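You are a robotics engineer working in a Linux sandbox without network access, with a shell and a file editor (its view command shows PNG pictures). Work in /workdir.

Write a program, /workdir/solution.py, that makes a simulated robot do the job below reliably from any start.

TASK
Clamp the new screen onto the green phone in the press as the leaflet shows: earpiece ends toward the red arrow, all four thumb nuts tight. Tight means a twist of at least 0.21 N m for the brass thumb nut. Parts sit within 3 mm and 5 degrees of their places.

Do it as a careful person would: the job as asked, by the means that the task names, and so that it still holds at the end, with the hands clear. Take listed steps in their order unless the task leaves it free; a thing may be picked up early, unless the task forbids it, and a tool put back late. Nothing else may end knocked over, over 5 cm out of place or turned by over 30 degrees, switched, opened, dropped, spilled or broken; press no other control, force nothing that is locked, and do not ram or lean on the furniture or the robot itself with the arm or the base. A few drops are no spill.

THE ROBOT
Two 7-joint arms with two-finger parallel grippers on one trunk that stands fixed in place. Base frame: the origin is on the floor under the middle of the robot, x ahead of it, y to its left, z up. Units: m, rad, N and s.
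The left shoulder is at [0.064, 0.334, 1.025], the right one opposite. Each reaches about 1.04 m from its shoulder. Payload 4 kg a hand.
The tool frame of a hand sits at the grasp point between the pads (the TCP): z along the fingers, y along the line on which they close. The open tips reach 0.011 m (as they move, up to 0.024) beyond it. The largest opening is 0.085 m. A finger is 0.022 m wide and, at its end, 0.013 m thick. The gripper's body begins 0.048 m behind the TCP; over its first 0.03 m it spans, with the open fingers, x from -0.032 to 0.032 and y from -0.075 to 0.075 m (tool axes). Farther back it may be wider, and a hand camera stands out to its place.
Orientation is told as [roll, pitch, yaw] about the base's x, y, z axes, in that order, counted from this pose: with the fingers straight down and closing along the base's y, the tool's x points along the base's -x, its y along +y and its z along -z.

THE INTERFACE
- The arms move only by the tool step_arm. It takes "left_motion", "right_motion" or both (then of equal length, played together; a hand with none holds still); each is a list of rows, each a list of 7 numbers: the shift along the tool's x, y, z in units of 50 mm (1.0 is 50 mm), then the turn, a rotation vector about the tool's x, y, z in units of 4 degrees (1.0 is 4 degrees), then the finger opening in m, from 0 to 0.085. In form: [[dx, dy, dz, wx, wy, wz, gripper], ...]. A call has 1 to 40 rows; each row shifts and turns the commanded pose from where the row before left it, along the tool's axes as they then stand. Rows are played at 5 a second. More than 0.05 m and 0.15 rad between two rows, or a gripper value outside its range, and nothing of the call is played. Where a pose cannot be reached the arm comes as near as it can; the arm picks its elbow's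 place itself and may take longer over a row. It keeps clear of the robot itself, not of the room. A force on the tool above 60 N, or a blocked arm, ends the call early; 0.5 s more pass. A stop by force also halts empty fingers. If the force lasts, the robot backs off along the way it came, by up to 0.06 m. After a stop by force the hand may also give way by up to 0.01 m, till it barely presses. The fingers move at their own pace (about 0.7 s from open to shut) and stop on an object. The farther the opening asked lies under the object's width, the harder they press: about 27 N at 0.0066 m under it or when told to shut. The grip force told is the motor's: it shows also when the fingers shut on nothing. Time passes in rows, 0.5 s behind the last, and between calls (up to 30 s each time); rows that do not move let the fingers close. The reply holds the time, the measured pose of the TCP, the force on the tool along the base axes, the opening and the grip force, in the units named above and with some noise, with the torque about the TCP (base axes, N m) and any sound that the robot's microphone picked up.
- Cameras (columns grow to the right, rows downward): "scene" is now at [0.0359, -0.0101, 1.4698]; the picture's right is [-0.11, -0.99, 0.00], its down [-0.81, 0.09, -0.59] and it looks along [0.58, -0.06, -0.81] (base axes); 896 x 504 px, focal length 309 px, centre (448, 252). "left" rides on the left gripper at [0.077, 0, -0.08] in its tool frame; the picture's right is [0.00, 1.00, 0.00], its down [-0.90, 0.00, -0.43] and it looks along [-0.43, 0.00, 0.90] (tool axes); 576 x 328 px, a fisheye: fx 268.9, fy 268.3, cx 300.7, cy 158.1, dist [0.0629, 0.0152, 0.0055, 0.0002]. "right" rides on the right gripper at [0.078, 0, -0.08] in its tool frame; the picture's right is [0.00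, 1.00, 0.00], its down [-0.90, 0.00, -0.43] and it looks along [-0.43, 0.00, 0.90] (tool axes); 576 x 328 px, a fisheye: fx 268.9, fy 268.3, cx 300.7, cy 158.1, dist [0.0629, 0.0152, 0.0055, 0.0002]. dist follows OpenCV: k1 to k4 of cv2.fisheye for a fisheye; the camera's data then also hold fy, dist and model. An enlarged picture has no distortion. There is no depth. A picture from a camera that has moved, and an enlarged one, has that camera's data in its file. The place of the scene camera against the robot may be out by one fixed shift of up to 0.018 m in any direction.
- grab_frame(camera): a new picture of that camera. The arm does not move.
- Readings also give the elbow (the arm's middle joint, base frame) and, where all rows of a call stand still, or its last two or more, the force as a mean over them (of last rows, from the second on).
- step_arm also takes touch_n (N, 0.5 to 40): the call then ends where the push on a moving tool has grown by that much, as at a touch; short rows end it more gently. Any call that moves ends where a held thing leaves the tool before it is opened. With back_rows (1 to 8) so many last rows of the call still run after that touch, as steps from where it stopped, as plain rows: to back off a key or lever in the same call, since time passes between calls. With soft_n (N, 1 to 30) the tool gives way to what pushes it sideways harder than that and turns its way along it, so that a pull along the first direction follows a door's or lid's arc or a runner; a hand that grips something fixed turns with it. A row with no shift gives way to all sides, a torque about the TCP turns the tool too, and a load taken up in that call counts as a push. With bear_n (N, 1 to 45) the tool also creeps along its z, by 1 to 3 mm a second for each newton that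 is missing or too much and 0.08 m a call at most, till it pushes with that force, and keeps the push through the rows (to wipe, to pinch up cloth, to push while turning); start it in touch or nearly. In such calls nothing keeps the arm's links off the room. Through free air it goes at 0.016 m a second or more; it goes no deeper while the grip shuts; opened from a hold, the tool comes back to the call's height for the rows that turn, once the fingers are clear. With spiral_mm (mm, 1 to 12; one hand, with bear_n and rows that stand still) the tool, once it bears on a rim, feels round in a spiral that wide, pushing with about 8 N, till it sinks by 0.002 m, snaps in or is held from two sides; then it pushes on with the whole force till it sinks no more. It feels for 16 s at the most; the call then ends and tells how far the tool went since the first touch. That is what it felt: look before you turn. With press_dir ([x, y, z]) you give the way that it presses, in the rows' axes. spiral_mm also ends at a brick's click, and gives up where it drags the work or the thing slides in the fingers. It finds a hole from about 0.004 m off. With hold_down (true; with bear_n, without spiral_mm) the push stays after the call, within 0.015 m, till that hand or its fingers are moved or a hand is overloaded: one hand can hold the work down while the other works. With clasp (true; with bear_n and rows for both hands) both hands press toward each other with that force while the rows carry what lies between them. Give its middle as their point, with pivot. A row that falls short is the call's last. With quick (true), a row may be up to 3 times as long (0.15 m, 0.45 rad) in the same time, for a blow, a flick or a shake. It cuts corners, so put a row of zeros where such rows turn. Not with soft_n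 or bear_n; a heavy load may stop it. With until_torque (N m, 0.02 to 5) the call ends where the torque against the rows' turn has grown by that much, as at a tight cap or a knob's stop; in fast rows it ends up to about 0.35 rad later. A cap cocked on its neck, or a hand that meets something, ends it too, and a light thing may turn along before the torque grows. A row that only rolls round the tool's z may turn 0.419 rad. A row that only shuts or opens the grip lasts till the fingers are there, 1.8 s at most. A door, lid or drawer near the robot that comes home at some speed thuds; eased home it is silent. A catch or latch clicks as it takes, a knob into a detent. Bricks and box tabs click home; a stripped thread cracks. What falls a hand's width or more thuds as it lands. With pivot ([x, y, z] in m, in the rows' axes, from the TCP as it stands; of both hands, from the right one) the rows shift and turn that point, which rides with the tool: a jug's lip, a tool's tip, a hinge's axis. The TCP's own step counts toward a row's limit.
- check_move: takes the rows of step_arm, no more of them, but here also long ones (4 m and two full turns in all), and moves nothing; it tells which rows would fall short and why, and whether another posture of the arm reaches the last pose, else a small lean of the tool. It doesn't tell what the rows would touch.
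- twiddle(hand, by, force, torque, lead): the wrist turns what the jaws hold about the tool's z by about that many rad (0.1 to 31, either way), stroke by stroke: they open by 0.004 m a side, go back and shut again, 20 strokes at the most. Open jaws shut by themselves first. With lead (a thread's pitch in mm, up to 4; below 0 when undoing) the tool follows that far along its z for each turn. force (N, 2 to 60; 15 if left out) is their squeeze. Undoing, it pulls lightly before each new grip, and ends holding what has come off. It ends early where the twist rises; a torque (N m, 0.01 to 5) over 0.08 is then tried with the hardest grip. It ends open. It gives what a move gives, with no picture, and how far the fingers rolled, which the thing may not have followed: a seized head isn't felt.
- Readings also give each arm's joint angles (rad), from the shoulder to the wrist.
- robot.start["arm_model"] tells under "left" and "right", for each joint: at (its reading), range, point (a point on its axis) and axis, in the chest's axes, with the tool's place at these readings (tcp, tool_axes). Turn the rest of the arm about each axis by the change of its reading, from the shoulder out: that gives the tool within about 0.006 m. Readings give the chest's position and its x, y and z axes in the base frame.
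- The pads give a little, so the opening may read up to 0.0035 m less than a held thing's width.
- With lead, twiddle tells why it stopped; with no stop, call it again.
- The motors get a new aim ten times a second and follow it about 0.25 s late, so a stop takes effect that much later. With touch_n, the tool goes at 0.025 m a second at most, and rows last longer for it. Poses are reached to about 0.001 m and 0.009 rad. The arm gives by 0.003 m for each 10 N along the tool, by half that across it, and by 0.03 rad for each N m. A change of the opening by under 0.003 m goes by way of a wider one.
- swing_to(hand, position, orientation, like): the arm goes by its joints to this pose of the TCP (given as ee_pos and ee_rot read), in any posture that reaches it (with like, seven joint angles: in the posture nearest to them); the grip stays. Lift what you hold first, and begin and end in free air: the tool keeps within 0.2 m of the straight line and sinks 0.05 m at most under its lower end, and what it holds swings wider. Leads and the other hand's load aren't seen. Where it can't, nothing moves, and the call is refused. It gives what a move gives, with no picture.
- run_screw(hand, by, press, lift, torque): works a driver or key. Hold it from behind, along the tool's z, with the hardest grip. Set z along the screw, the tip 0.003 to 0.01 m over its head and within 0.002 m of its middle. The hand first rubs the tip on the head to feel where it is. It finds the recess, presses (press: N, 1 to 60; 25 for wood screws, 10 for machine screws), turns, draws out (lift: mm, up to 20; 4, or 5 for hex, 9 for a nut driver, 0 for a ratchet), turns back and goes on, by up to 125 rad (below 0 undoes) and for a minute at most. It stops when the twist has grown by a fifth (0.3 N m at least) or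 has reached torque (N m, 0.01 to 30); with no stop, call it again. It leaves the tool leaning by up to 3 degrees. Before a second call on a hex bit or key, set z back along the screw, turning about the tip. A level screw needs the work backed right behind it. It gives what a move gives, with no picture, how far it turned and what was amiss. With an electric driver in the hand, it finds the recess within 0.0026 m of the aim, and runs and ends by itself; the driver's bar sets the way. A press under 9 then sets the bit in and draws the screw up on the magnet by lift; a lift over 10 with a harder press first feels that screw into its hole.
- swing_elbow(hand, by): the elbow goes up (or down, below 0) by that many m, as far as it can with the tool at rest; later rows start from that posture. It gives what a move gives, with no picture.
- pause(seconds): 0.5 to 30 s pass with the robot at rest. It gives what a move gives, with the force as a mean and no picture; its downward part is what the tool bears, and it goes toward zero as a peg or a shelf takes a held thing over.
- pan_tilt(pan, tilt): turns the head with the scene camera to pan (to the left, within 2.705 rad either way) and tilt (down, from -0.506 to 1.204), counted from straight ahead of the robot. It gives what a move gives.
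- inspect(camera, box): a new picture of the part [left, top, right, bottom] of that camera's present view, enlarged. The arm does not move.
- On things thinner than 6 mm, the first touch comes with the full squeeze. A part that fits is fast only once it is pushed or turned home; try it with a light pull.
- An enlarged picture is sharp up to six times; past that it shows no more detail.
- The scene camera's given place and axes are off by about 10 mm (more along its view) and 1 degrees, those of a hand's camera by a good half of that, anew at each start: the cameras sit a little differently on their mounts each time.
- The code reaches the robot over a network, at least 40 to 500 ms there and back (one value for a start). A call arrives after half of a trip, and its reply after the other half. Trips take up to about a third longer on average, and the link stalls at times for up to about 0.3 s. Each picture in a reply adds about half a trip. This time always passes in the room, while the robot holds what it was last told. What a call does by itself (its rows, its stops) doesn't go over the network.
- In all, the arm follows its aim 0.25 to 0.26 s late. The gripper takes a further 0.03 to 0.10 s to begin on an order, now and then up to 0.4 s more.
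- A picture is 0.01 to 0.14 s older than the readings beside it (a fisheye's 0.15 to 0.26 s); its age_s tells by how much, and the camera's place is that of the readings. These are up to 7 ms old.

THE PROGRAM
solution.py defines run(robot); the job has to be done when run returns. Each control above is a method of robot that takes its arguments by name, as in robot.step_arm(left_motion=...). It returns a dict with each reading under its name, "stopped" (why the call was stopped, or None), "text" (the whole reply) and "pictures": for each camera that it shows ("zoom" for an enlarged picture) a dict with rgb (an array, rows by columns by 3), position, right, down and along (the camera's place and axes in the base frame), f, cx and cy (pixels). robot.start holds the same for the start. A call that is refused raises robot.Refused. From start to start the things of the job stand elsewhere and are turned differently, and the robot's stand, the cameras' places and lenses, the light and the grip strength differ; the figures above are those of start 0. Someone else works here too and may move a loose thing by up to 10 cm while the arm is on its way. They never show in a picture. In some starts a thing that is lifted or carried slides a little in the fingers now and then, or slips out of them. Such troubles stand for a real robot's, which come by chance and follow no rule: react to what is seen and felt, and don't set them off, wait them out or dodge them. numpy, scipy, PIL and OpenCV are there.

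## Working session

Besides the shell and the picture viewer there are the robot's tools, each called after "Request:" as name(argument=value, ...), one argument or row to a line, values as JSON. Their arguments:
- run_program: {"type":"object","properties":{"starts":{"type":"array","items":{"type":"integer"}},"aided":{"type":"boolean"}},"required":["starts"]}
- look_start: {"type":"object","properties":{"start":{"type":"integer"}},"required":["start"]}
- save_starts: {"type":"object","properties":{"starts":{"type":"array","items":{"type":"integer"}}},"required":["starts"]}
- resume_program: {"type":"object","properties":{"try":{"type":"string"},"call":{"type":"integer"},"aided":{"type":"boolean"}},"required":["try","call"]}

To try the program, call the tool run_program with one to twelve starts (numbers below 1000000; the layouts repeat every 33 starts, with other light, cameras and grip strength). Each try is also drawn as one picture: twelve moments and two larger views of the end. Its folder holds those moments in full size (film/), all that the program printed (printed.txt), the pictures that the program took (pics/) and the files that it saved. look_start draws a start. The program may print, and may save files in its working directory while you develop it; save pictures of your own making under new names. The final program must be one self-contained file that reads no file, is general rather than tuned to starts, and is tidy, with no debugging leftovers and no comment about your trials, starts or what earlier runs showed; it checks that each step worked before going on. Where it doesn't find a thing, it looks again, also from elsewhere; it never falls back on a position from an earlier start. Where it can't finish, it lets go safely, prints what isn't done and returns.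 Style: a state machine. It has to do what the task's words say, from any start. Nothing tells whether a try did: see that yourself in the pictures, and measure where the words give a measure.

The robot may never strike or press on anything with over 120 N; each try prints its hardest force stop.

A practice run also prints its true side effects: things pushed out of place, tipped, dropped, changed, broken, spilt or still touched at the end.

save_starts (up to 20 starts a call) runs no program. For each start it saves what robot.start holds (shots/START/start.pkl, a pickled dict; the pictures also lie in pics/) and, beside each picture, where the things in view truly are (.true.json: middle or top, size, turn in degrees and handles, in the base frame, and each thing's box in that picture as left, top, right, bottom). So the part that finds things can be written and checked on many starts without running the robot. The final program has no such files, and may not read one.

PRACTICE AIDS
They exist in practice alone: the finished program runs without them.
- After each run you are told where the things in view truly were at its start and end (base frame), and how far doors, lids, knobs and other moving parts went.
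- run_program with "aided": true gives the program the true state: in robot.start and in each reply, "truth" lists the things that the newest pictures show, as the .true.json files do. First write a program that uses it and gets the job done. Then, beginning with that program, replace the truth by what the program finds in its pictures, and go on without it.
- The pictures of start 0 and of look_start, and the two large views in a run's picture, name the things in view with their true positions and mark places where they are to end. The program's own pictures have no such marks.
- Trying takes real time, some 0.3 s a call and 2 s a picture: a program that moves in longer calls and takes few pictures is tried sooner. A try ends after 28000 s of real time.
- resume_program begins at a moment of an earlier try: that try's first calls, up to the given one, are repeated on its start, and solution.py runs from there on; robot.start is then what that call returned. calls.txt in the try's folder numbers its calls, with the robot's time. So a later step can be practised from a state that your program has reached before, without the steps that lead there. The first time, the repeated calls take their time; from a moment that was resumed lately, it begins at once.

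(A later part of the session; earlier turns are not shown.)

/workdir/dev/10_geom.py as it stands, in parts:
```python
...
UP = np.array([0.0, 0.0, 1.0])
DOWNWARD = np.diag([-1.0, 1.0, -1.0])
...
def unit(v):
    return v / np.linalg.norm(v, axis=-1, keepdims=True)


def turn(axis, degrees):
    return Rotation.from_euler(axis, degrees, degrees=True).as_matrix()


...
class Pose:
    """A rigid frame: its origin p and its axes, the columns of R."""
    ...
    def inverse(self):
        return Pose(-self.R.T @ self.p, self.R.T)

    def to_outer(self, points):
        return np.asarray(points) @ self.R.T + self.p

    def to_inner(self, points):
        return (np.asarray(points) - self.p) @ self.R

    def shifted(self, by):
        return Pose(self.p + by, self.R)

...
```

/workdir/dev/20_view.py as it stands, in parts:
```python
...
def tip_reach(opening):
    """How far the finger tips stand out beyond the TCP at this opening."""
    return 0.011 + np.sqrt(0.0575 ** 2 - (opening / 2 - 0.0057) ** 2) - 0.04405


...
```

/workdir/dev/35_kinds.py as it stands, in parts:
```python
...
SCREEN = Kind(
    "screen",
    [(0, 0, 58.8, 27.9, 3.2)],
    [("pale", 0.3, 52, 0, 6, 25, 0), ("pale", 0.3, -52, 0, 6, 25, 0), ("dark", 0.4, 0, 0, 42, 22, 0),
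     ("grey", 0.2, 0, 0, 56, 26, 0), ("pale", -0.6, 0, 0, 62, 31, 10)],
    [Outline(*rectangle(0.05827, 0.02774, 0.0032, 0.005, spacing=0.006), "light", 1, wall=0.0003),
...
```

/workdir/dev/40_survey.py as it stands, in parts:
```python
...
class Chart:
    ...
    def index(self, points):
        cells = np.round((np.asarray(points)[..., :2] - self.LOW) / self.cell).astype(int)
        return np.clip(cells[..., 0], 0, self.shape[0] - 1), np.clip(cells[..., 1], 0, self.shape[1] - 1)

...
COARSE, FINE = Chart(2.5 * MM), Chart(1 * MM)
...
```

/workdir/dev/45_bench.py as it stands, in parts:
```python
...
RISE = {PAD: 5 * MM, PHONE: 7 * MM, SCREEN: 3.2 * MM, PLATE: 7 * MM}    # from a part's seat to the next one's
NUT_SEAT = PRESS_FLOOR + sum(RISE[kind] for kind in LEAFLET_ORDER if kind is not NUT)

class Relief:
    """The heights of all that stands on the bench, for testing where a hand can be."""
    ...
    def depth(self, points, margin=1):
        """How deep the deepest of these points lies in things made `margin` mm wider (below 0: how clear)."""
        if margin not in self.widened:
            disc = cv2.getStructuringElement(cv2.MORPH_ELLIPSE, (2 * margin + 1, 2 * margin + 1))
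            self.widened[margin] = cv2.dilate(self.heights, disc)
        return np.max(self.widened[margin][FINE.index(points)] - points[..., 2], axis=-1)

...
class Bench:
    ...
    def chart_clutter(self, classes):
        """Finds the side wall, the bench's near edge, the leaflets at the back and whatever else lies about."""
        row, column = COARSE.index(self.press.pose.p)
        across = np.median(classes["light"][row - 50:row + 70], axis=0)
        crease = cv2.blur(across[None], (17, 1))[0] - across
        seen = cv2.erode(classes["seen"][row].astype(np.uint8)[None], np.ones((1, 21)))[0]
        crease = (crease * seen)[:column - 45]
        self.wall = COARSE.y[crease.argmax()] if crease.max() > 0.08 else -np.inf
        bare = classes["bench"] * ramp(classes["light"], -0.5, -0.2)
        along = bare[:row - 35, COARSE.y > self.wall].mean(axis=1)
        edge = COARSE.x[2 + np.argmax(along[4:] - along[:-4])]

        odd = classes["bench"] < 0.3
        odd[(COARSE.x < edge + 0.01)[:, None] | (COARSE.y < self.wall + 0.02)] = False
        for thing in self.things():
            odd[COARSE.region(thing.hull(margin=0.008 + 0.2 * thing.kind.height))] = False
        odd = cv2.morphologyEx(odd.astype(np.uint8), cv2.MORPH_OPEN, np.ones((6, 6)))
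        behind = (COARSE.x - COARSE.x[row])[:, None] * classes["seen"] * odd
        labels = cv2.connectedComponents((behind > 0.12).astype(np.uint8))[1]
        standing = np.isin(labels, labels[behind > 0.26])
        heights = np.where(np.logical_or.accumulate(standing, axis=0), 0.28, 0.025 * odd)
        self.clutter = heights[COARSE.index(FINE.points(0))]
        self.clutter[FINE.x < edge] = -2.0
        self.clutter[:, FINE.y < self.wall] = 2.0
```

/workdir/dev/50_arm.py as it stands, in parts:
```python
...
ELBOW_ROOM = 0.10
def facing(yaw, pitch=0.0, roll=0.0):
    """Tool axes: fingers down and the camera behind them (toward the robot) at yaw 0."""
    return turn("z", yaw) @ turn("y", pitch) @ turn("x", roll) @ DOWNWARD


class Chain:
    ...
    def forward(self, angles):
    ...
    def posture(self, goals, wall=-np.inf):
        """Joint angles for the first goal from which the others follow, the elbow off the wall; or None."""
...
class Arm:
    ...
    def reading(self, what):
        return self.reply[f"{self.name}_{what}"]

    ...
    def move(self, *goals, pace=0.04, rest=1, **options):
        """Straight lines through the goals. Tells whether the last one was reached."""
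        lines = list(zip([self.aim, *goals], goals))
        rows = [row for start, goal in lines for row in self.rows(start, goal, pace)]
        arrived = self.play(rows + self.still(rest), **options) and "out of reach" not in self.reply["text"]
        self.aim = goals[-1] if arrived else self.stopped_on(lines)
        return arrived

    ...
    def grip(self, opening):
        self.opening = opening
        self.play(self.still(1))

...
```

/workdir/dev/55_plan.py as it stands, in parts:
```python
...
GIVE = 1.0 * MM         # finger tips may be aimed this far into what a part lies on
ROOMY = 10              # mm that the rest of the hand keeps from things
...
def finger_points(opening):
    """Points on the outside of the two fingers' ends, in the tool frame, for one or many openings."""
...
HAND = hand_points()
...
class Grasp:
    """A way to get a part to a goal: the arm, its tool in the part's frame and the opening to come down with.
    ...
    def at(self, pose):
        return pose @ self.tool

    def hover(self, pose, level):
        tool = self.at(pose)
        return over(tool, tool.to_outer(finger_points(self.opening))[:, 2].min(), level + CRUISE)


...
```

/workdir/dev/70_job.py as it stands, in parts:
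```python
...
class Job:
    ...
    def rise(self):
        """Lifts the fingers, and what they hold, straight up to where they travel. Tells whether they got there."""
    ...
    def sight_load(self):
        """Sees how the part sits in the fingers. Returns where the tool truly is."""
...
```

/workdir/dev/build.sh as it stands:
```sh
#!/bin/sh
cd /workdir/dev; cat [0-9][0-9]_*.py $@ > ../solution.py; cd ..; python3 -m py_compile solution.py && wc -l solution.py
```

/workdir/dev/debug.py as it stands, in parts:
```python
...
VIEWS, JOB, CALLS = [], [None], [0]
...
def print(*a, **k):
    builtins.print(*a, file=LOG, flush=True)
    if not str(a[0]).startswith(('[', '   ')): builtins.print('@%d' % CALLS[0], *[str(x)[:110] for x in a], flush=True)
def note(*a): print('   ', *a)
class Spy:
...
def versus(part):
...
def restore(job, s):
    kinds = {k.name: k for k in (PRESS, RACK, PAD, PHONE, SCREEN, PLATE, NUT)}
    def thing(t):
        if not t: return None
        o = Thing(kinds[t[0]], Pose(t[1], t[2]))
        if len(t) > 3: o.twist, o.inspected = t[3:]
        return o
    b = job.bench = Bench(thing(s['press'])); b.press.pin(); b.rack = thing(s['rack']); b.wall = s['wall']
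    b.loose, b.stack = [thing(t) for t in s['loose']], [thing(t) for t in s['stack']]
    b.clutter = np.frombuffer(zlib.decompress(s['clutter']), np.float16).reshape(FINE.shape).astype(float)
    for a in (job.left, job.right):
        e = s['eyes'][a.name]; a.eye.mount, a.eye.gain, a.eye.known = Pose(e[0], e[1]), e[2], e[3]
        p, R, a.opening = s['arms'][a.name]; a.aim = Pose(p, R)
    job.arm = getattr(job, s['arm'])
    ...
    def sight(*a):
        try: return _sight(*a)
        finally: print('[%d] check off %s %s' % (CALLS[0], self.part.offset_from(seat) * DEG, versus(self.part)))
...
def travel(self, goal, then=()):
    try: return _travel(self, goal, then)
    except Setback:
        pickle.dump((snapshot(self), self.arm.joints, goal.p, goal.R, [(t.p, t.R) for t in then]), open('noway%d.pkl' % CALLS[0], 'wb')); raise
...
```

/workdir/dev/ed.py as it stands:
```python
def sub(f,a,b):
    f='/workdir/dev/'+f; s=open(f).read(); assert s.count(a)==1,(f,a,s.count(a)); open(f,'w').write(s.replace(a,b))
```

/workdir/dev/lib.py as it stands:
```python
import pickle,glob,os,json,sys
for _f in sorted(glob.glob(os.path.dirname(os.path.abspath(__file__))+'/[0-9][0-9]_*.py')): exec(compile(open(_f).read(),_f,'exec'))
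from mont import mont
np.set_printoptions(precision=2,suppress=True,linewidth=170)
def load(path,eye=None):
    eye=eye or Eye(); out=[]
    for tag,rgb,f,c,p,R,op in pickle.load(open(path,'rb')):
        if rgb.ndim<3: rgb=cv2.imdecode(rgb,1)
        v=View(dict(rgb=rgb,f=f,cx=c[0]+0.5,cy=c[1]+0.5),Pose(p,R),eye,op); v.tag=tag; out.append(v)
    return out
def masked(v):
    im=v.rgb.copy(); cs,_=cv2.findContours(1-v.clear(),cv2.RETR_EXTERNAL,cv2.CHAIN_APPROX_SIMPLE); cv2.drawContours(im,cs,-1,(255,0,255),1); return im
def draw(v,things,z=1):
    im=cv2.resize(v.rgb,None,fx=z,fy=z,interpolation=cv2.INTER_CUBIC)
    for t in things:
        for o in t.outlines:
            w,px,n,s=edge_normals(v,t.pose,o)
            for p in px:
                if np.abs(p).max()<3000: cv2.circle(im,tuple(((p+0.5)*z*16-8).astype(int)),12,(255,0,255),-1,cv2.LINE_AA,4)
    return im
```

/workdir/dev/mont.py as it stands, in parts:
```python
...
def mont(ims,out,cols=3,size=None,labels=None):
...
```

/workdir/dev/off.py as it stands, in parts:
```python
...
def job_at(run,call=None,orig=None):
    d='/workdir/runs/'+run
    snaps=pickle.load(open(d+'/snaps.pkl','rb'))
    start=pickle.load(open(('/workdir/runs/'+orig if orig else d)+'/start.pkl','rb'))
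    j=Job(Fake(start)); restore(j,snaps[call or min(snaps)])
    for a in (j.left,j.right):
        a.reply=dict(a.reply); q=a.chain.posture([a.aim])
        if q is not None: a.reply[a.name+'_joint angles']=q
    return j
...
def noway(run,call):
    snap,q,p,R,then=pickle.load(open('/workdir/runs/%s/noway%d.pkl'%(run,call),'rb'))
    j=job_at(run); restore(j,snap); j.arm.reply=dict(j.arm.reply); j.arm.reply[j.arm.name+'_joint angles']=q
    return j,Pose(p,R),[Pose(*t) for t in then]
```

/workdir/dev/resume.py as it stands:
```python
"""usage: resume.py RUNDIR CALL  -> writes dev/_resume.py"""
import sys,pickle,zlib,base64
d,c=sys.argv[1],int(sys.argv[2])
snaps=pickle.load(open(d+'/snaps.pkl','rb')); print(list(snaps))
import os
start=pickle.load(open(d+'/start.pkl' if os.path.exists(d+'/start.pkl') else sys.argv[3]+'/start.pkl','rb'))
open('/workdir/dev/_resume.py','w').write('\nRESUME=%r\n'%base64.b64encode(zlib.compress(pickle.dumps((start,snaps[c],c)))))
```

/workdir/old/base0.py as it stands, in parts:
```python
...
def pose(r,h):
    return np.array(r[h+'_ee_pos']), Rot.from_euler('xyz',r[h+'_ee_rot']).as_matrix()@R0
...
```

```bash
cd /workdir/dev; cat > t_hard.py <<'E'
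from off import *
ims=[];lab=[]
for run in ('022_start0','022_start6','022_start11','022_start18'):
    snaps=pickle.load(open('/workdir/runs/'+run+'/snaps.pkl','rb'))
    c=min(k for k,s in snaps.items() if len(s['stack'])==2)
    j=job_at(run,c); b=j.bench
    s=[t for t in b.loose if t.kind is SCREEN][0]
    print(run,c,s.pose.p*1e3,Rotation.from_matrix(s.pose.R).as_euler('ZYX',degrees=True))
    r=Relief(b,without=[s]); h=np.clip((r.heights-b.level)/0.03,-0.2,1)
    im=cv2.applyColorMap(((h+0.2)/1.2*255).astype(np.uint8),cv2.COLORMAP_JET)[...,::-1]
    i,k=FINE.index(s.pose.p); im=np.ascontiguousarray(im[i-110:i+110,k-110:k+110]); im=cv2.resize(im,None,fx=2,fy=2,interpolation=cv2.INTER_NEAREST)
    cs=s.pose.to_outer(np.array([[1,1,0],[-1,1,0],[-1,-1,0],[1,-1,0]])*[*SCREEN.half,0])
    px=((cs[:,:2]-s.pose.p[:2])*2000+220)[:,::-1]
    cv2.polylines(im,[px.astype(np.int32)],True,(255,255,255),1)
    im=np.ascontiguousarray(im[::-1,::-1])
    for p,q in zip(px,cs): cv2.putText(im,'%.0f'%((q[2]-b.level)*1e3),tuple((440-p).astype(int)),0,0.5,(255,255,255),1)
    ims.append(im);lab.append(run)
mont(ims,'/tmp/h.png',2,None,lab)
E
python3 t_hard.py; for s in 0 18; do echo == $s; grep -v sight_load ../runs/022_start$s/log.txt | sed 's/  */ /g; s/\[ /[/g; s/ \]/]/g' | cut -c1-170 | head -70; done
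```

```text
022_start0 63 [ 695.84 -161.88  746.42] [-89.98  -0.04 -14.18]
022_start6 61 [ 732.3  -123.    744.97] [-82.21   1.35  -9.73]
022_start11 64 [564.71 -58.17 748.63] [ 0.36 -0.04 18.95]
022_start18 73 [ 747.27 -198.05  748.6 ] [91.31 -3.57 13.46]
== 0
[27 92s] measure_up [579.81 -164.82 740.52] yaw 0.05 mount [-2.2 1.19 -13.12 -0.64 0.31 0.36] loose papaphscplnunununu
[27 92s] choose pad r c0.0 y180 p0 r0.0 x0 z-0.2 o66 goal [579.81 -164.82 752.52]
[30 112s] approach m1.00 [516.07 47.6 753.74] tilt 1.6 | true [515. 48. 753.] tilt 0 yaw -89.0 r c0.0 y180 p0 r0.0 x0 z-0.2 o66 goal [579.81 -164.82 752.52]
[35 123s] take width 59.0 force 26
[46] check off [-0.34 -0.33 -0.23 0.5 0.32 0.26] m0.91 [579.49 -165.16 754.79] tilt 0.6 | true [580. -165. 754.] tilt 0 yaw -90.0
[46 137s] choose phone r c0.0 y180 p0 r0.0 x0 z1.5 o66 goal [579.81 -164.82 757.52]
[49 145s] approach m0.99 [464.4 -73.09 755.09] tilt 9.6 | true [465. -73. 755.] tilt 10 yaw -120.0 r c0.0 y180 p0 r0.0 x0 z1.5 o66 goal [579.81 -164.82 757.52]
[54 155s] take width 58.8 force 23
[63] check off [0.66 -0.21 -0. -0.03 0.03 -0.26] m0.98 [580.47 -165.02 762.02] tilt 0.0 | true [581. -165. 761.] tilt 0 yaw -90.0
[63 169s] choose screen r c5.0 y180 p0 r-3.0 x0 z0.8 o63 goal [580.47 -165.02 764.52]
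[66 184s] approach m1.00 [696.53 -161.42 748.51] tilt 14.2 | true [696. -161. 748.] tilt 14 yaw -180.0 r c3.8 y180 p0 r-3.0 x0 z0.3 o63 goal [580.47 -165.02 764.52]
 STOP step_arm stopped in row 1 (right hand): the held thing left the tool; the commanded pose is now the measured one
[69 190s] take width 46.4 force 0
take: the screen is not between the fingers
[78 205s] survey ['screen', 'pad', 'plate', 'nut', 'nut', 'nut', 'nut']
[78 205s] choose screen SLIDE r c0.0 y-45 p0 r0.0 x0 z2.9 o25 goal [703.42 -241.07 740.63]
[81 221s] approach m0.99 [704.3 -161.68 742.23] tilt 0.3 | true [704. -161. 741.] tilt 0 yaw -180.0 SLIDE r c0.0 y-45 p0 r0.0 x0 z2.9 o25 goal [703.42 -241.07 740.63]
[85 238s] slide 
[86] check off [122.71 -67.08 -23.07 -0.08 -0.24 -90.74] m0.99 [703.18 -232.09 743.05] tilt 0.2 | true [703. -232. 741.] tilt 0 yaw 179.0
[86 238s] choose screen r c0.4 y180 p0 r0.0 x16 z-0.5 o63 goal [580.47 -165.02 764.52]
[89 249s] approach m1.00 [702.65 -232.71 742.05] tilt 0.2 | true [703. -232. 741.] tilt 0 yaw 179.0 r c0.4 y180 p0 r0.0 x16 z-0.5 o63 goal [580.47 -165.02 764.52]
[94 259s] take width 55.5 force 26
[105] check off [0.44 0.06 -0.12 -0.09 0.2 0.26] m1.00 [580.92 -164.96 766.] tilt 0.2 | true [581. -165. 765.] tilt 0 yaw -90.0
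[105 275s] choose pad l c3.9 y180 p6 r-1.5 x-8 z3.5 o66 goal [579.81 -164.82 767.72]
[115 319s] learn_left_eye mount [-2.09 0.17 -3.78 0.26 0.12 -0.26] [0.85 0.84 0.84]
[118 331s] approach m1.00 [700.5 96.72 750.56] tilt 16.0 | true [701. 96. 750.] tilt 16 yaw 95.0 l c2.9 y180 p6 r-1.5 x-8 z2.8 o66 goal [579.81 -164.82 767.72]
[121 337s] take width 49.9 force 14
take: the pad is not between the fingers
[131 356s] survey ['pad', 'plate', 'nut', 'nut', 'nut', 'nut']
[131 356s] choose pad l c2.2 y180 p6 r0.0 x0 z3.2 o66 goal [579.81 -164.82 767.72]
[135 369s] approach m1.00 [701.88 101.74 750.23] tilt 14.3 | true [702. 101. 749.] tilt 14 yaw 94.0 l c2.1 y180 p6 r0.0 x0 z3.1 o66 goal [579.81 -164.82 767.72]
[138 375s] take width 50.7 force 2
take: the pad is not between the fingers
[148 394s] survey ['pad', 'plate', 'nut', 'nut', 'nut', 'nut']
[148 394s] choose pad l c1.8 y180 p6 r0.0 x0 z2.7 o66 goal [579.81 -164.82 767.72]
[152 407s] approach m1.00 [702.47 98.61 750.27] tilt 15.2 | true [703. 98. 750.] tilt 15 yaw 93.0 l c2.7 y180 p6 r-1.5 x-8 z2.6 o66 goal [579.81 -164.82 767.72]
[157 417s] take width 58.9 force 22
[166] check off [0.4 -0.54 -0.54 0.12 0.16 0.05] m1.00 [580.22 -165.36 769.68] tilt 0.2 | true [581. -165. 769.] tilt 0 yaw 90.0
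[166 429s] choose plate r c0.0 y0 p0 r0.0 x0 z11.2 o30 goal [579.81 -164.82 772.72]
[170 439s] approach m0.98 [604.73 -386.45 758.87] tilt 0.1 | true [605. -386. 757.] tilt 0 yaw -99.0 r c0.0 y0 p0 r0.0 x0 z11.2 o30 goal [579.81 -164.82 772.72]
[175 448s] take width 17.9 force 25
[186] check off [-0.45 -0.11 -0.07 -0.01 0.2 -0.16] m0.88 [579.42 -164.92 789.65] tilt 0.2 | true [580. -165. 789.] tilt 0 yaw -90.0
Not done: a nut is not in place, a nut is not in place, a nut is not in place, a nut is not in place
== 18
[27 100s] measure_up [629.91 -264.93 739.37] yaw 0.08 mount [-0.39 1.18 -9.21 -0.1 0.04 0.49] loose papaphscplnunununu
[27 100s] choose pad r c0.4 y180 p0 r0.0 x16 z-0.2 o66 goal [629.91 -264.93 751.37]
[30 121s] approach m1.00 [559.74 -107.84 744.29] tilt 0.2 | true [560. -107. 745.] tilt 0 yaw -1.0 r c0.4 y180 p0 r0.0 x16 z-0.2 o66 goal [629.91 -264.93 751.37]
[35 133s] take width 58.8 force 38
[44] check off [-1.06 0.09 -0.18 -0.37 0.19 0.14] m0.92 [628.86 -264.82 753.69] tilt 0.4 | true [629. -265. 754.] tilt 0 yaw -90.0
[44 152s] choose phone SLIDE r c0.0 y90 p0 r0.0 x0 z8.7 o25 goal [487.45 -247.74 738.73]
[47 161s] approach m1.00 [498.8 -257.19 744.15] tilt 0.1 | true [499. -258. 744.] tilt 0 yaw 3.0 SLIDE r c0.0 y90 p0 r0.0 x0 z8.7 o25 goal [487.45 -247.74 738.73]
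[51 174s] slide 
[52] check off [-141.78 16.42 -17.39 0.02 0.06 92.82] m1.00 [488.13 -248.51 743.48] tilt 0.1 | true [488. -248. 744.] tilt 0 yaw 3.0
[52 174s] choose phone r c0.6 y180 p0 r0.0 x0 z0.8 o63 goal [629.91 -264.93 756.37]
[55 184s] approach m1.00 [488.06 -248.16 744.38] tilt 0.1 | true [488. -248. 744.] tilt 0 yaw 3.0 r c0.6 y180 p0 r0.0 x0 z0.8 o63 goal [629.91 -264.93 756.37]
[60 196s] take width 58.7 force 32
[73] check off [0.06 -0.64 -0.09 0.21 0.02 0.06] m1.00 [629.97 -265.59 760.78] tilt 0.2 | true [630. -266. 761.] tilt 0 yaw -90.0
[73 219s] choose screen r c10.6 y170 p18 r5.0 x8 z1.6 o68 goal [629.97 -265.57 763.37]
[76 248s] approach m1.00 [747.05 -198.1 749.66] tilt 13.4 | true [748. -199. 751.] tilt 14 yaw 2.0 r c10.5 y170 p18 r5.0 x8 z1.6 o68 goal [629.97 -265.57 763.37]
[79 256s] take width 46.8 force 0
take: the screen is not between the fingers
[88 277s] survey ['screen', 'pad', 'plate', 'nut', 'nut', 'nut', 'nut']
[88 277s] choose screen r c10.5 y170 p18 r5.0 x8 z1.6 o68 goal [629.97 -265.57 763.37]
[91 312s] approach m1.00 [751.88 -197.39 749.25] tilt 13.5 | true [752. -198. 750.] tilt 14 yaw -4.0 r c9.9 y180 p25 r5.0 x-8 z3.5 o63 goal [629.97 -265.57 763.37]
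 STOP step_arm stopped in row 1 (right hand): the held thing left the tool; the commanded pose is now the measured one
[94 321s] take width 46.7 force 0
take: the screen is not between the fingers
[103 342s] survey ['screen', 'pad', 'plate', 'nut', 'nut', 'nut', 'nut']
[103 342s] choose screen r c0.6 y180 p0 r1.5 x16 z-1.2 o63 goal [629.97 -265.57 763.37]
[106 358s] approach m1.00 [759.21 -196.89 747.63] tilt 6.4 | true [759. -197. 748.] tilt 6 yaw -6.0 r c0.6 y180 p0 r1.5 x16 z-1.2 o63 goal [629.97 -265.57 763.37]
[111 370s] take width 55.5 force 39
[122] check off [0.12 0.07 -0.15 0.02 0.08 0.21] m1.00 [630.09 -265.5 764.82] tilt 0.1 | true [630. -265. 765.] tilt 0 yaw -90.0
[122 390s] choose pad r c6.5 y170 p32 r3.0 x23 z6.2 o71 goal [629.91 -264.93 766.57]
[125 419s] approach m1.00 [791. -33.72 743.84] tilt 4.4 | true [791. -34. 745.] tilt 5 yaw 179.0 r c6.3 y170 p32 r3.0 x23 z6.0 o71 goal [629.91 -264.93 766.57]
[128 426s] take width 62.2 force 39
take: the pad is not between the fingers
[137 447s] survey ['pad', 'plate', 'nut', 'nut', 'nut', 'nut']
[137 447s] choose pad r c6.8 y170 p32 r3.0 x23 z5.3 o71 goal [629.91 -264.93 766.57]
[140 483s] approach m1.00 [789.85 -33.53 743.74] tilt 4.9 | true [789. -34. 745.] tilt 5 yaw 179.0 r c8.1 y170 p32 r3.0 x23 z6.4 o71 goal [629.91 -264.93 766.57]
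[145 495s] take width 61.6 force 39
 STOP swing_to stopped (right hand): the held thing left the tool; the commanded pose is now the measured one
carry: stopped on the way: stopped (right hand): the held thing left the tool; the commanded pose is now the measured one
[155 515s] survey ['pad', 'plate', 'nut', 'nut', 'nut', 'nut']
[155 515s] choose pad l c9.1 y10 p32 r-1.5 x1 z6.1 o71 goal [560.67 -130.93 750.49]
[163 540s] learn_left_eye mount [5.15 -1.59 -2.9 -0.22 0.62 -0.57] [0.9 0.89]
[166 556s] approach m1.00 [790.29 2.65 744.49] tilt 5.5 | true [790. 2. 745.] tilt 5 yaw -175.0 l c5.5 y10 p32 r-1.5 x1 z6.0 o71 goal [560.67 -130.93 750.49]
[171 568s] take width 61.4 force 38
carry: stopped on the way: None
[185 598s] survey ['pad', 'plate', 'nut', 'nut', 'nut', 'nut']
[185 598s] choose pad l c9.2 y10 p32 r-1.5 x1 z6.1 o71 goal [560.67 -130.93 750.49]
[189 616s] approach m1.00 [789.79 1.7 745.35] tilt 5.5 | true [790. 2. 745.] tilt 5 yaw -175.0 l c5.5 y10 p32 r-1.5 x9 z6.0 o71 goal [560.67 -130.93 750.49]
[194 628s] take width 61.2 force 35
[203] check off [-70.25 132.21 -16.2 -0.1 -0. -0.01] m1.00 [559.65 -132.72 752.87] tilt 0.1 | true [559. -133. 753.] tilt 0 yaw -90.0
[203 653s] choose pad r c0.0 y0 p0 r0.0 x0 z-0.2 o66 goal [629.91 -264.93 766.57]
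[207 668s] approach m1.00 [558.73 -133.08 752.94] tilt 0.3 | true [559. -133. 753.] tilt 0 yaw -90.0 r c0.0 y0 p0 r0.0 x0 z-0.2 o66 goal [629.91 -264.93 766.57]
[212 680s] take width 59.1 force 38
[223] check off [0.02 -0.01 -0.63 -0.1 0.11 -0.04] m1.00 [629.93 -264.93 768.44] tilt 0.1 | true [630. -265. 769.] tilt 0 yaw -90.0
[223 696s] choose plate r c0.3 y180 p0 r0.0 x0 z11.2 o30 goal [629.91 -264.93 771.57]
[226 705s] approach m0.91 [747.37 -478.95 756.63] tilt 0.3 | true [747. -478. 757.] tilt 0 yaw -12.0 r c0.3 y180 p0 r0.0 x0 z11.2 o30 goal [629.91 -264.93 771.57]
[231 716s] take width 18.1 force 37
[244] check off [0.34 0.22 -0.13 0.04 0.09 -0.02] m0.86 [630.28 -264.71 788.44] tilt 0.1 | true [631. -265. 789.] tilt 0 yaw -90.0
Not done: a nut is not in place, a nut is not in place, a nut is not in place, a nut is not in place
```

View /tmp/h.png

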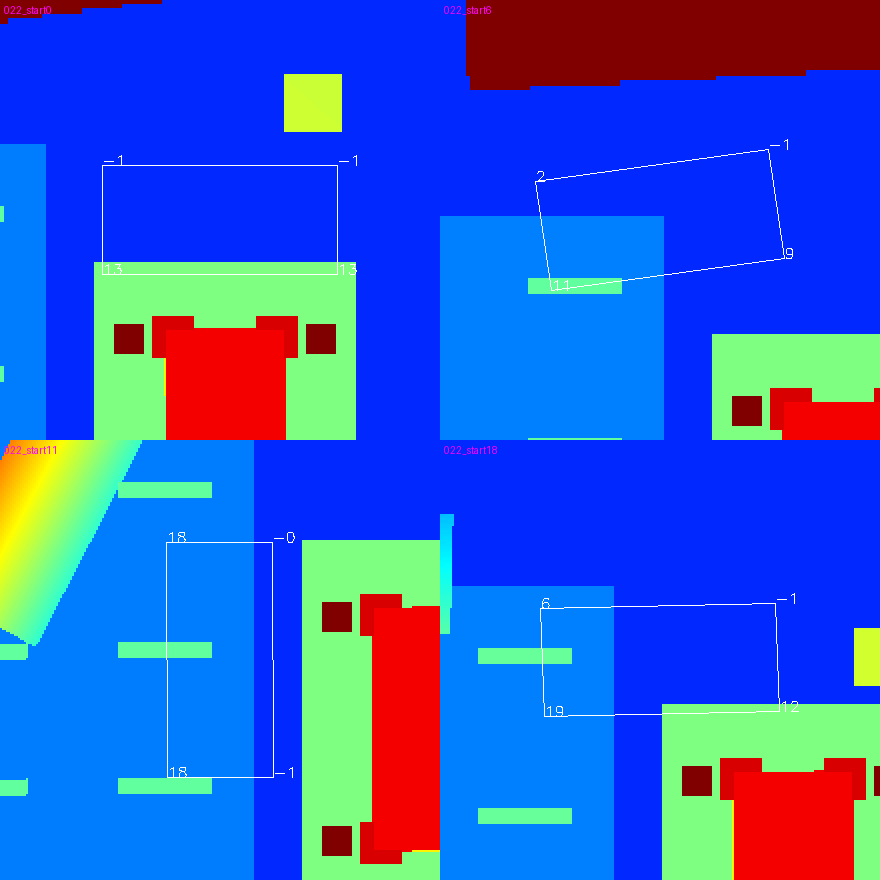

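```bash
cd /workdir/dev; cat x_scr.py | head -30; cat > x_roll.py <<'E'

def rolled_grasp(job, part, world_roll, offset=0.0, pitch=0.0, gap=0.003, yaw=None):
    """tool rolled only by this share of the part's roll"""
    relief = Relief(job.bench, without=[part]); hold = part.kind.hold
    best = None
    for y in (0, 180):
        tilt = np.degrees(np.arctan2(part.pose.R[2, 1], part.pose.R[2, 2]))
        R = turn('x', -tilt + world_roll * tilt) @ turn('y', pitch) @ turn('z', y) @ DOWNWARD
        u = unit(np.cross([1, 0, 0], R[:, 1])); u *= np.sign(u[2])
        opening = hold.width + 2 * gap
        p = np.array([offset, 0, part.kind.height / 2]) - tip_reach(hold.width) * R[:, 2] - 0.012 * u
        tool = part.pose @ Pose(p, R)
        pts = np.vstack([finger_points(opening), finger_points(hold.width)])
        for _ in range(3):
            tool = tool.shifted((relief.depth(tool.to_outer(pts)) - GIVE) * (part.pose.R @ u))
        tips = part.pose.to_inner(tool.to_outer([[0, s * hold.width / 2, tip_reach(hold.width)] for s in (-1, 1)]))
        g = Grasp(job.arm, part.pose.inverse() @ tool, opening, part.pose); g.u = u
        ok = job.arm.chain.posture([g.hover(part.pose, job.bench.level), tool], job.bench.wall) is not None
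        note('yaw', y, 'tips z', tips[:, 2] * 1e3, 'hand depth', relief.depth(tool.to_outer(HAND), ROOMY), 'reach', ok, 'x', tool.R[0, 0])
        if ok and (best is None or tool.R[0, 0] > best[0]): best = (tool.R[0, 0], g)
    return best[1]

def try_roll(job, part, share, offset, pitch=0.0, squeeze=0.009):
    arm = job.arm; job.part = part
    g = rolled_grasp(job, part, share, offset, pitch)
    arm.grip(g.opening); job.travel(g.hover(part.pose, job.bench.level), then=[g.at(part.pose)])
    job.sight(part.pose); print('[%d] seen' % CALLS[0], versus(part))
    g = job.grasp = rolled_grasp(job, part, share, offset, pitch)
    src = job.source = g.at(part.pose); start = part.pose
    arm.move(g.hover(part.pose, job.bench.level), rest=0)
    arm.move(src.shifted(0.014 * part.pose.R @ g.u), src, pace=0.005, touch_n=4)
    print('[%d] down' % CALLS[0], (arm.aim.p - src.p) * 1e3, arm.reading('ft_force'))
    arm.grip(part.kind.hold.width - squeeze); job.in_hand = g.tool.inverse()
    print('[%d] grip' % CALLS[0], arm.width, arm.reading('finger_force'), arm.reading('ft_force'))
    job.rise(); job.sight_load()
    for k in range(2):
        job.robot.pause(seconds=15); job.sight_load(); print('[%d] held' % CALLS[0], arm.width, versus(part))
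    arm.move(src.shifted(0.002 * UP), pace=0.005, touch_n=4); arm.grip(g.opening); job.in_hand = None; job.rise()
    job.sight(start); print('[%d] back' % CALLS[0], versus(part))

def experiment(job):
    part = [t for t in job.bench.loose if t.kind is SCREEN][0]
    for share in (0.0, 0.4):
        try_roll(job, part, share, 0.016)
E
python3 resume.py ../runs/022_start6 61; ./build.sh debug.py _resume.py x_roll.py
```

```text
def tr(job, name):
    things = TRUTH[0]['things'] if isinstance(TRUTH[0], dict) else TRUTH[0]
    return [(t['centre'], t['yaw'], t['tilt'], t['foot_top_z']) for t in things if name in t['name']]
def see(job):
    part, press = job.part, job.bench.press
    part.expect(part.pose, shift=0.005)
    view = job.arm.look(np.vstack([part.hull(6 * MM), press.hull()]))
    fit([part], [view], CLOSE_FIT, loose_views=False)
    press.covers = [part]
    fit([part, press], [view], CLOSE_FIT[5:]); press.covers = []
    print('  seen', job.grasp.goal.step_to(part.pose) * DEG, 'm%.2f' % part.match, tr(job, 'new screen'), tr(job,'green phone')[0][:2])

def experiment(job):
    state = job.get_ready
    while state.__name__ != 'line_up': state = state()
    arm = job.arm
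    tool = job.look_at_load()
    part, goal = job.part, job.grasp.goal
    down = (goal @ job.in_hand.inverse()).shifted([0, 0.0015, 0])
    arm.move(down.shifted((arm.aim.p[2] - down.p[2]) * UP), down.shifted(0.004*UP), pace=0.01)
    arm.move(down.shifted(-0.003 * UP), pace=0.003, touch_n=3)
    print('short', (arm.aim.p[2] - down.p[2]) * 1e3)
    job.look_at_load()
    arm.grip(0.063); see(job); job.in_hand = None
    hover = job.grasp.hover(goal, job.bench.level)
    arm.move(hover, pace=0.012); see(job)
    for d in ([0,-3,0],[0,-3,0],[4,0,0],[-6,0,0],[0,5,0]):
        arm.grip(0.025)
        top = Pose(part.pose.to_outer([0, 0, 0.0032]) + tip_reach(0.025) * UP, hover.R)
        arm.move(top.shifted(0.006 * UP), top.shifted(-0.003 * UP), pace=0.004, touch_n=2)
[27, 44, 61, 76, 91, 99, 106, 114, 122, 130, 138, 146, 154, 162]
1791 solution.py
```

Request:
resume_program(
  try="022_start6",
  call=61,
  aided=true,
)

```text
start 6: the program crashed; ended at 186 s after 1 calls; force stops 0; side effects: none; picture: runs/023_start6/film.png
truly, at the start (base frame, m): orange rubber pad middle [0.568, -0.189, 0.754], turned -168.0 degrees; screenless green phone middle [0.493, -0.381, 0.744], turned -51.0 degrees; white-edged new screen middle [0.733, -0.122, 0.747], turned -172.0 degrees; orange rubber pad middle [0.602, 0.086, 0.748], turned 50.0 degrees; clear press plate middle [0.693, -0.402, 0.757], turned -4.0 degrees; brass thumb nut middle [0.439, -0.493, 0.747], turned 30.0 degrees; brass thumb nut middle [0.749, -0.285, 0.747], turned 13.0 degrees; brass thumb nut middle [0.443, -0.21, 0.747], turned -97.0 degrees; brass thumb nut middle [0.529, -0.484, 0.747], turned 93.0 degrees; flip phone middle [0.5, 0.195, 0.748], turned -86.0 degrees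; travel charger middle [0.619, 0.194, 0.748], turned -96.0 degrees
truly, at the end (base frame, m): orange rubber pad middle [0.579, -0.214, 0.754], turned -90.0 degrees; screenless green phone middle [0.579, -0.215, 0.761], turned -90.0 degrees; white-edged new screen middle [0.733, -0.122, 0.747], turned -172.0 degrees; orange rubber pad middle [0.602, 0.086, 0.748], turned 50.0 degrees; clear press plate middle [0.693, -0.402, 0.757], turned -4.0 degrees; brass thumb nut middle [0.439, -0.493, 0.747], turned 30.0 degrees; brass thumb nut middle [0.749, -0.285, 0.747], turned 13.0 degrees; brass thumb nut middle [0.443, -0.21, 0.747], turned -97.0 degrees; brass thumb nut middle [0.529, -0.484, 0.747], turned 93.0 degrees; leaflet middle [0.904, -0.235, 0.873], turned -87.0 degrees; mailer right front ear middle [0.461, 0.38, 0.741], turned to -0.0 degrees (shut 90.0, open 0.0); mailer front wall middle [0.46, 0.495, 0.741], turned to 0.0 degrees (shut 90.0, open 0.0); mailer right outer wall middle [0.545, 0.372, 0.741], turned to -0.0 degrees (shut 90.0, open 0.0); mailer right wall top middle [0.545, 0.34, 0.741], turned to 0.0 degrees (shut 90.0, open 0.0); mailer right inner wall middle [0.545, 0.308, 0.741], turned to 0.0 degrees (shut 90.0, open 0.0); flip phone middle [0.5, 0.195, 0.748], turned -86.0 degrees
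truly, parts that move: mailer right front ear turns from 90 (shut) to 0 (open) degrees: -0 at the start, -0 to -0 on the way, -0 at the end; mailer front wall turns from 90 (shut) to 0 (open) degrees: 0 at the start, 0 to 0 on the way, 0 at the end; mailer right outer wall turns from 90 (shut) to 0 (open) degrees: -0 at the start, -0 to -0 on the way, -0 at the end; mailer right wall top turns from 90 (shut) to 0 (open) degrees: 0 at the start, 0 to 0 on the way, 0 at the end; mailer right inner wall turns from 90 (shut) to 0 (open) degrees: 0 at the start, 0 to 0 on the way, 0 at the end
Traceback (most recent call last):
  File "solution.py", line 1743, in run
    if 'experiment' in globals(): experiment(job)
                                  ~~~~~~~~~~^^^^^
  File "solution.py", line 1791, in experiment
    try_roll(job, part, share, 0.016)
    ~~~~~~~~^^^^^^^^^^^^^^^^^^^^^^^^^
  File "solution.py", line 1773, in try_roll
    arm.grip(g.opening); job.travel(g.hover(part.pose, job.bench.level), then=[g.at(part.pose)])
                         ~~~~~~~~~~^^^^^^^^^^^^^^^^^^^^^^^^^^^^^^^^^^^^^^^^^^^^^^^^^^^^^^^^^^^^^
  File "solution.py", line 1717, in travel
    try: return _travel(self, goal, then)
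                ~~~~~~~^^^^^^^^^^^^^^^^^^
  File "solution.py", line 1234, in travel
    raise Setback("no clear way")
<run_path>.Setback: no clear way
```

```bash
cd /workdir/dev; cat ../runs/023_start6/log.txt; ls ../runs/023_start6; cp ../runs/022_start6/{start,snaps}.pkl ../runs/023_start6/; cat > t_noway.py <<'E'
from off import *
run,call=sys.argv[1],int(sys.argv[2])
j,goal,then=noway(run,call); arm,bench=j.arm,j.bench
relief=Relief(bench)
print('aim',arm.aim.p,arm.aim.yaw,'goal',goal.p,goal.yaw,'wall',bench.wall,arm.joints)
middle = bench.press.pose.p + (-0.04, 0.28 * (arm is j.left), 0.17)
high = [pose.shifted(0.05 * UP) for pose in (arm.aim, goal)]
hubs = [Pose(middle, facing(pose.yaw + 180)) for pose in (arm.aim, goal)]
for stops in ([], high, hubs[:1], hubs[1:], hubs, [high[0], *hubs, high[1]]):
    ps=[arm.chain.posture([s],bench.wall) for s in stops]+[arm.chain.posture([goal,*then],bench.wall)]
    print(len(stops),[p is not None for p in ps])
    if all(p is not None for p in ps):
        ps=[arm.joints,*ps]
        for a,b in zip(ps,ps[1:]):
            d=[]
            for s in np.linspace(0,1,25):
                tool,jj,_=arm.chain.forward(a+s*(b-a)); d.append((relief.depth(tool.to_outer(HAND),ROOMY),relief.depth(tool.to_outer(finger_points(arm.opening)),ROOMY),bench.wall+ELBOW_ROOM-0.03-jj[3,1]))
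            print((np.array(d).T*1e3).round().astype(int))
E
python3 t_noway.py 023_start6 62 | head -40
```

```text
    yaw 0 tips z [-10.14  -0.71] hand depth 0.2371677849712045 reach True x -0.1355546794856797
    yaw 180 tips z [ -0.71 -10.14] hand depth 0.2371677849712045 reach True x 0.1355546794856796
calls.txt
film
film.png
log.txt
noway62.pkl
pics
printed.txt
solution.py
views.pkl
aim [ 0.58 -0.22  0.83] -0.1471775193877499 goal [ 0.73 -0.14  0.83] -82.20712595196592 wall -0.5425000000000055 [ 0.22  0.75  0.01  1.49 -0.02  0.9  -0.21]
0 [True]
[[ -98  -84  -79  -62  -62  -62  -62  -62  -62  -84  -84  -84  -84  -84  -84  -80  -80  -63  -63  -80  147  147  169  169  170]
 [ -41  -41  -42  -19  -19  -19  -20  -20  -41  -41  -41  -42  -42  -42  -42  -42  -57  -57  -57  -57  -56  -57  -56  -56  -55]
 [-201 -202 -204 -206 -207 -209 -211 -212 -214 -216 -217 -219 -221 -222 -224 -225 -227 -228 -230 -231 -233 -234 -236 -237 -239]]
2 [True, True, True]
[[ -98 -100 -102 -104 -106 -108 -110 -112 -114 -116 -118 -120 -122 -124 -127 -129 -131 -133 -135 -137 -139 -141 -143 -145 -147]
 [ -41  -43  -45  -47  -49  -51  -53  -56  -58  -60  -62  -64  -66  -68  -70  -72  -74  -76  -78  -80  -83  -85  -87  -89  -91]
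 [-201 -200 -200 -200 -199 -199 -199 -198 -198 -198 -198 -197 -197 -197 -196 -196 -196 -196 -195 -195 -195 -194 -194 -194 -194]]
[[-147 -148 -129 -113 -113 -113 -113 -114 -114 -131 -136 -137 -137 -137 -137 -137 -137 -115 -115 -131   95   96  118  119  120]
 [ -91  -92  -92  -70  -70  -71  -71  -72  -94  -94  -94  -94  -94  -94  -94  -94 -109 -109 -109 -108 -108 -108 -107 -106 -105]
 [-194 -195 -197 -199 -201 -203 -205 -207 -209 -211 -213 -215 -216 -218 -220 -222 -224 -226 -227 -229 -231 -233 -234 -236 -238]]
[[ 120  122  124  126  128  130  132  134  136  138  140  143  145  147  149  151  153  155  157  159  161  163  165  167  170]
 [-105 -103 -101  -99  -97  -95  -93  -91  -89  -86  -84  -82  -80  -78  -76  -74  -72  -70  -68  -66  -64  -61  -59  -57  -55]
 [-238 -238 -238 -238 -238 -238 -238 -238 -238 -238 -238 -238 -238 -238 -238 -238 -238 -238 -238 -238 -239 -239 -239 -239 -239]]
1 [True, True]
[[ -98 -101 -105 -109 -112 -116 -120 -123 -127 -130 -134 -123 -126 -130 -133 -132 -118 -121 -125 -128 -132 -135 -138 -142 -145]
 [ -41  -45  -49  -52  -56  -59  -63  -67  -70  -74  -77  -81  -84  -88  -91  -95  -97 -101  -99  -86  -89  -92  -96  -99 -102]
 [-201 -200 -200 -199 -199 -198 -198 -197 -197 -196 -196 -195 -195 -194 -194 -193 -193 -192 -192 -191 -191 -190 -190 -189 -189]]
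[[-145 -143 -159 -162 -161 -153 -133 -130 -150 -146 -143 -139 -136 -132 -128 -103  -99  -95  -90  -86  -98  133  138  164  170]
 [-102 -109 -122 -120 -118 -116  -90  -88  -85  -82 -101  -97  -93  -85  -64  -60  -56  -69  -84  -80  -75  -71  -66  -60  -55]
 [-189 -191 -193 -196 -198 -200 -203 -205 -207 -210 -212 -214 -216 -218 -220 -222 -224 -226 -228 -230 -232 -234 -235 -237 -239]]
1 [True, True]
[[ -98 -101 -105 -109  -98  -96  -83  -86  -90  -94  -97 -101 -104 -108 -111 -115 -118 -121 -125 -145 -154 -157 -160 -165 -168]
 [ -41  -45  -49  -52  -56  -59  -63  -66  -69  -73  -76  -75  -78  -82  -68  -72  -92  -96 -104 -108 -111 -114 -118 -121 -124]
 [-201 -200 -200 -199 -199 -198 -198 -197 -197 -196 -196 -195 -195 -194 -194 -193 -193 -192 -192 -191 -191 -190 -190 -189 -189]]
[[-168 -165 -164 -140 -138 -136 -133 -152 -150 -147 -143 -140 -137 -128 -107 -103  -99  -95  -90  -86 -103 -113  138  164  170]
 [-124 -123 -121 -119 -117  -93  -90  -88 -102 -105 -102  -97  -72  -68  -64  -60  -56  -69  -85  -80  -76  -71  -66  -60  -55]
 [-189 -191 -193 -196 -198 -201 -203 -205 -207 -210 -212 -214 -216 -218 -220 -222 -224 -226 -228 -230 -232 -234 -235 -237 -239]]
2 [True, True, True]
[[ -98 -101 -105 -109 -112 -116 -120 -123 -127 -130 -134 -123 -126 -130 -133 -132 -118 -121 -125 -128 -132 -135 -138 -142 -145]
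 [ -41  -45  -49  -52  -56  -59  -63  -67  -70  -74  -77  -81  -84  -88  -91  -95  -97 -101  -99  -86  -89  -92  -96  -99 -102]
 [-201 -200 -200 -199 -199 -198 -198 -197 -197 -196 -196 -195 -195 -194 -194 -193 -193 -192 -192 -191 -191 -190 -190 -189 -189]]
[[-145 -145 -145 -145 -145 -145 -145 -145 -145 -145 -145 -145 -145 -145 -145 -145 -145 -162 -167 -167 -167 -167 -168 -168 -168]
 [-102 -102 -102 -102 -102 -102 -102 -102 -102 -102 -102 -102 -102 -102 -102 -119 -119 -124 -124 -124 -124 -124 -124 -124 -124]
 [-189 -189 -189 -189 -189 -189 -189 -189 -189 -189 -189 -189 -189 -189 -189 -189 -189 -189 -189 -189 -189 -189 -189 -189 -189]]
[[-168 -165 -164 -140 -138 -136 -133 -152 -150 -147 -143 -140 -137 -128 -107 -103  -99  -95  -90  -86 -103 -113  138  164  170]
 [-124 -123 -121 -119 -117  -93  -90  -88 -102 -105 -102  -97  -72  -68  -64  -60  -56  -69  -85  -80  -76  -71  -66  -60  -55]
 [-189 -191 -193 -196 -198 -201 -203 -205 -207 -210 -212 -214 -216 -218 -220 -222 -224 -226 -228 -230 -232 -234 -235 -237 -239]]
4 [True, True, True, True, True]
```

```bash
cd /workdir/dev; python3 - <<'E'
import json,glob
for s in range(0,20,2):
    for f in glob.glob(f'/workdir/shots/{s}/pics/*scene*.true.json'):
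        t=json.load(open(f)); th=t['things'] if isinstance(t,dict) else t
        for x in th:
            if 'leaflet' in x['name'] or x['name'] in('screen press',) : print(s,{k:v for k,v in x.items() if k not in('box',)})
E
python3 - <<'E'
import json,glob
t=json.load(open(glob.glob('/workdir/shots/6/pics/*scene*.true.json')[0])); th=t['things'] if isinstance(t,dict) else t
print([x['name'] for x in th])
E
```

```text
14 {'name': 'leaflet', 'centre': [0.814, -0.256, 0.873], 'size': [0.42, 0.193, 0.265], 'yaw': -91.0, 'tilt': 0, 'foot_top_z': [0.74, 1.005]}
['orange rubber pad', 'screenless green phone', 'white-edged new screen', 'orange rubber pad', 'clear press plate', 'brass thumb nut', 'brass thumb nut', 'brass thumb nut', 'brass thumb nut', 'flip phone', 'travel charger']
```

```bash
cd /workdir/dev; python3 - <<'E'
from ed import sub
sub('45_bench.py','''        standing = np.isin(labels, labels[behind > 0.26])
        heights = np.where(np.logical_or.accumulate(standing, axis=0), 0.28, 0.025 * odd)
''','''        leaflets = np.logical_or.accumulate(np.isin(labels, labels[behind > 0.26]), axis=0)
        heights = np.minimum(0.025 * (odd | leaflets) + LEAFLET_SLOPE * COARSE.cell * leaflets.cumsum(axis=0), 0.28)
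''')
sub('45_bench.py','''NUT_SEAT =''','''LEAFLET_SLOPE = 2.5         # a leaflet leans back at least this much: rise over run
NUT_SEAT =''')
sub('debug.py','''    for a in (job.left, job.right):
        e = s['eyes']''','''    tall = np.abs(b.clutter - 0.28) < 0.001
    b.clutter = np.where(tall & (np.abs(np.maximum.accumulate(b.clutter * ~tall, axis=0)) < 0.1), np.minimum(0.025 + 2.5e-3 * tall.cumsum(axis=0), 0.28), b.clutter)
    for a in (job.left, job.right):
        e = s['eyes']''')
E
./build.sh debug.py _resume.py x_roll.py
```

```text
1794 solution.py
```

Request:
resume_program(
  try="022_start6",
  call=61,
  aided=true,
)

```text
start 6: the program ran to its end; ended at 304 s after 32 calls; force stops 0; side effects: none; picture: runs/024_start6/film.png
truly, at the start (base frame, m): orange rubber pad middle [0.568, -0.189, 0.754], turned -168.0 degrees; screenless green phone middle [0.493, -0.381, 0.744], turned -51.0 degrees; white-edged new screen middle [0.733, -0.122, 0.747], turned -172.0 degrees; orange rubber pad middle [0.602, 0.086, 0.748], turned 50.0 degrees; clear press plate middle [0.693, -0.402, 0.757], turned -4.0 degrees; brass thumb nut middle [0.439, -0.493, 0.747], turned 30.0 degrees; brass thumb nut middle [0.749, -0.285, 0.747], turned 13.0 degrees; brass thumb nut middle [0.443, -0.21, 0.747], turned -97.0 degrees; brass thumb nut middle [0.529, -0.484, 0.747], turned 93.0 degrees; flip phone middle [0.5, 0.195, 0.748], turned -86.0 degrees; travel charger middle [0.619, 0.194, 0.748], turned -96.0 degrees
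truly, at the end (base frame, m): orange rubber pad middle [0.579, -0.214, 0.754], turned -90.0 degrees; screenless green phone middle [0.579, -0.215, 0.761], turned -90.0 degrees; white-edged new screen middle [0.731, -0.122, 0.747], turned -172.0 degrees; orange rubber pad middle [0.602, 0.086, 0.748], turned 50.0 degrees; clear press plate middle [0.693, -0.402, 0.757], turned -4.0 degrees; brass thumb nut middle [0.749, -0.285, 0.747], turned 13.0 degrees; brass thumb nut middle [0.443, -0.21, 0.747], turned -97.0 degrees; leaflet middle [0.904, -0.235, 0.873], turned -87.0 degrees; earphones middle [0.715, 0.195, 0.748], turned -87.0 degrees; mailer right front ear middle [0.461, 0.38, 0.741], turned to -0.0 degrees (shut 90.0, open 0.0); travel charger middle [0.619, 0.194, 0.748], turned -96.0 degrees; mailer front wall middle [0.46, 0.495, 0.741], turned to 0.0 degrees (shut 90.0, open 0.0); mailer right outer wall middle [0.545, 0.372, 0.741], turned to -0.0 degrees (shut 90.0, open 0.0); mailer right wall top middle [0.545, 0.34, 0.741], turned to 0.0 degrees (shut 90.0, open 0.0); mailer right inner wall middle [0.545, 0.308, 0.741], turned to 0.0 degrees (shut 90.0, open 0.0); flip phone middle [0.5, 0.195, 0.748], turned -86.0 degrees
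truly, parts that move: mailer right front ear turns from 90 (shut) to 0 (open) degrees: -0 at the start, -0 to -0 on the way, -0 at the end; mailer front wall turns from 90 (shut) to 0 (open) degrees: 0 at the start, 0 to 0 on the way, 0 at the end; mailer right outer wall turns from 90 (shut) to 0 (open) degrees: -0 at the start, -0 to -0 on the way, -0 at the end; mailer right wall top turns from 90 (shut) to 0 (open) degrees: 0 at the start, 0 to 0 on the way, 0 at the end; mailer right inner wall turns from 90 (shut) to 0 (open) degrees: 0 at the start, 0 to 0 on the way, 0 at the end
```

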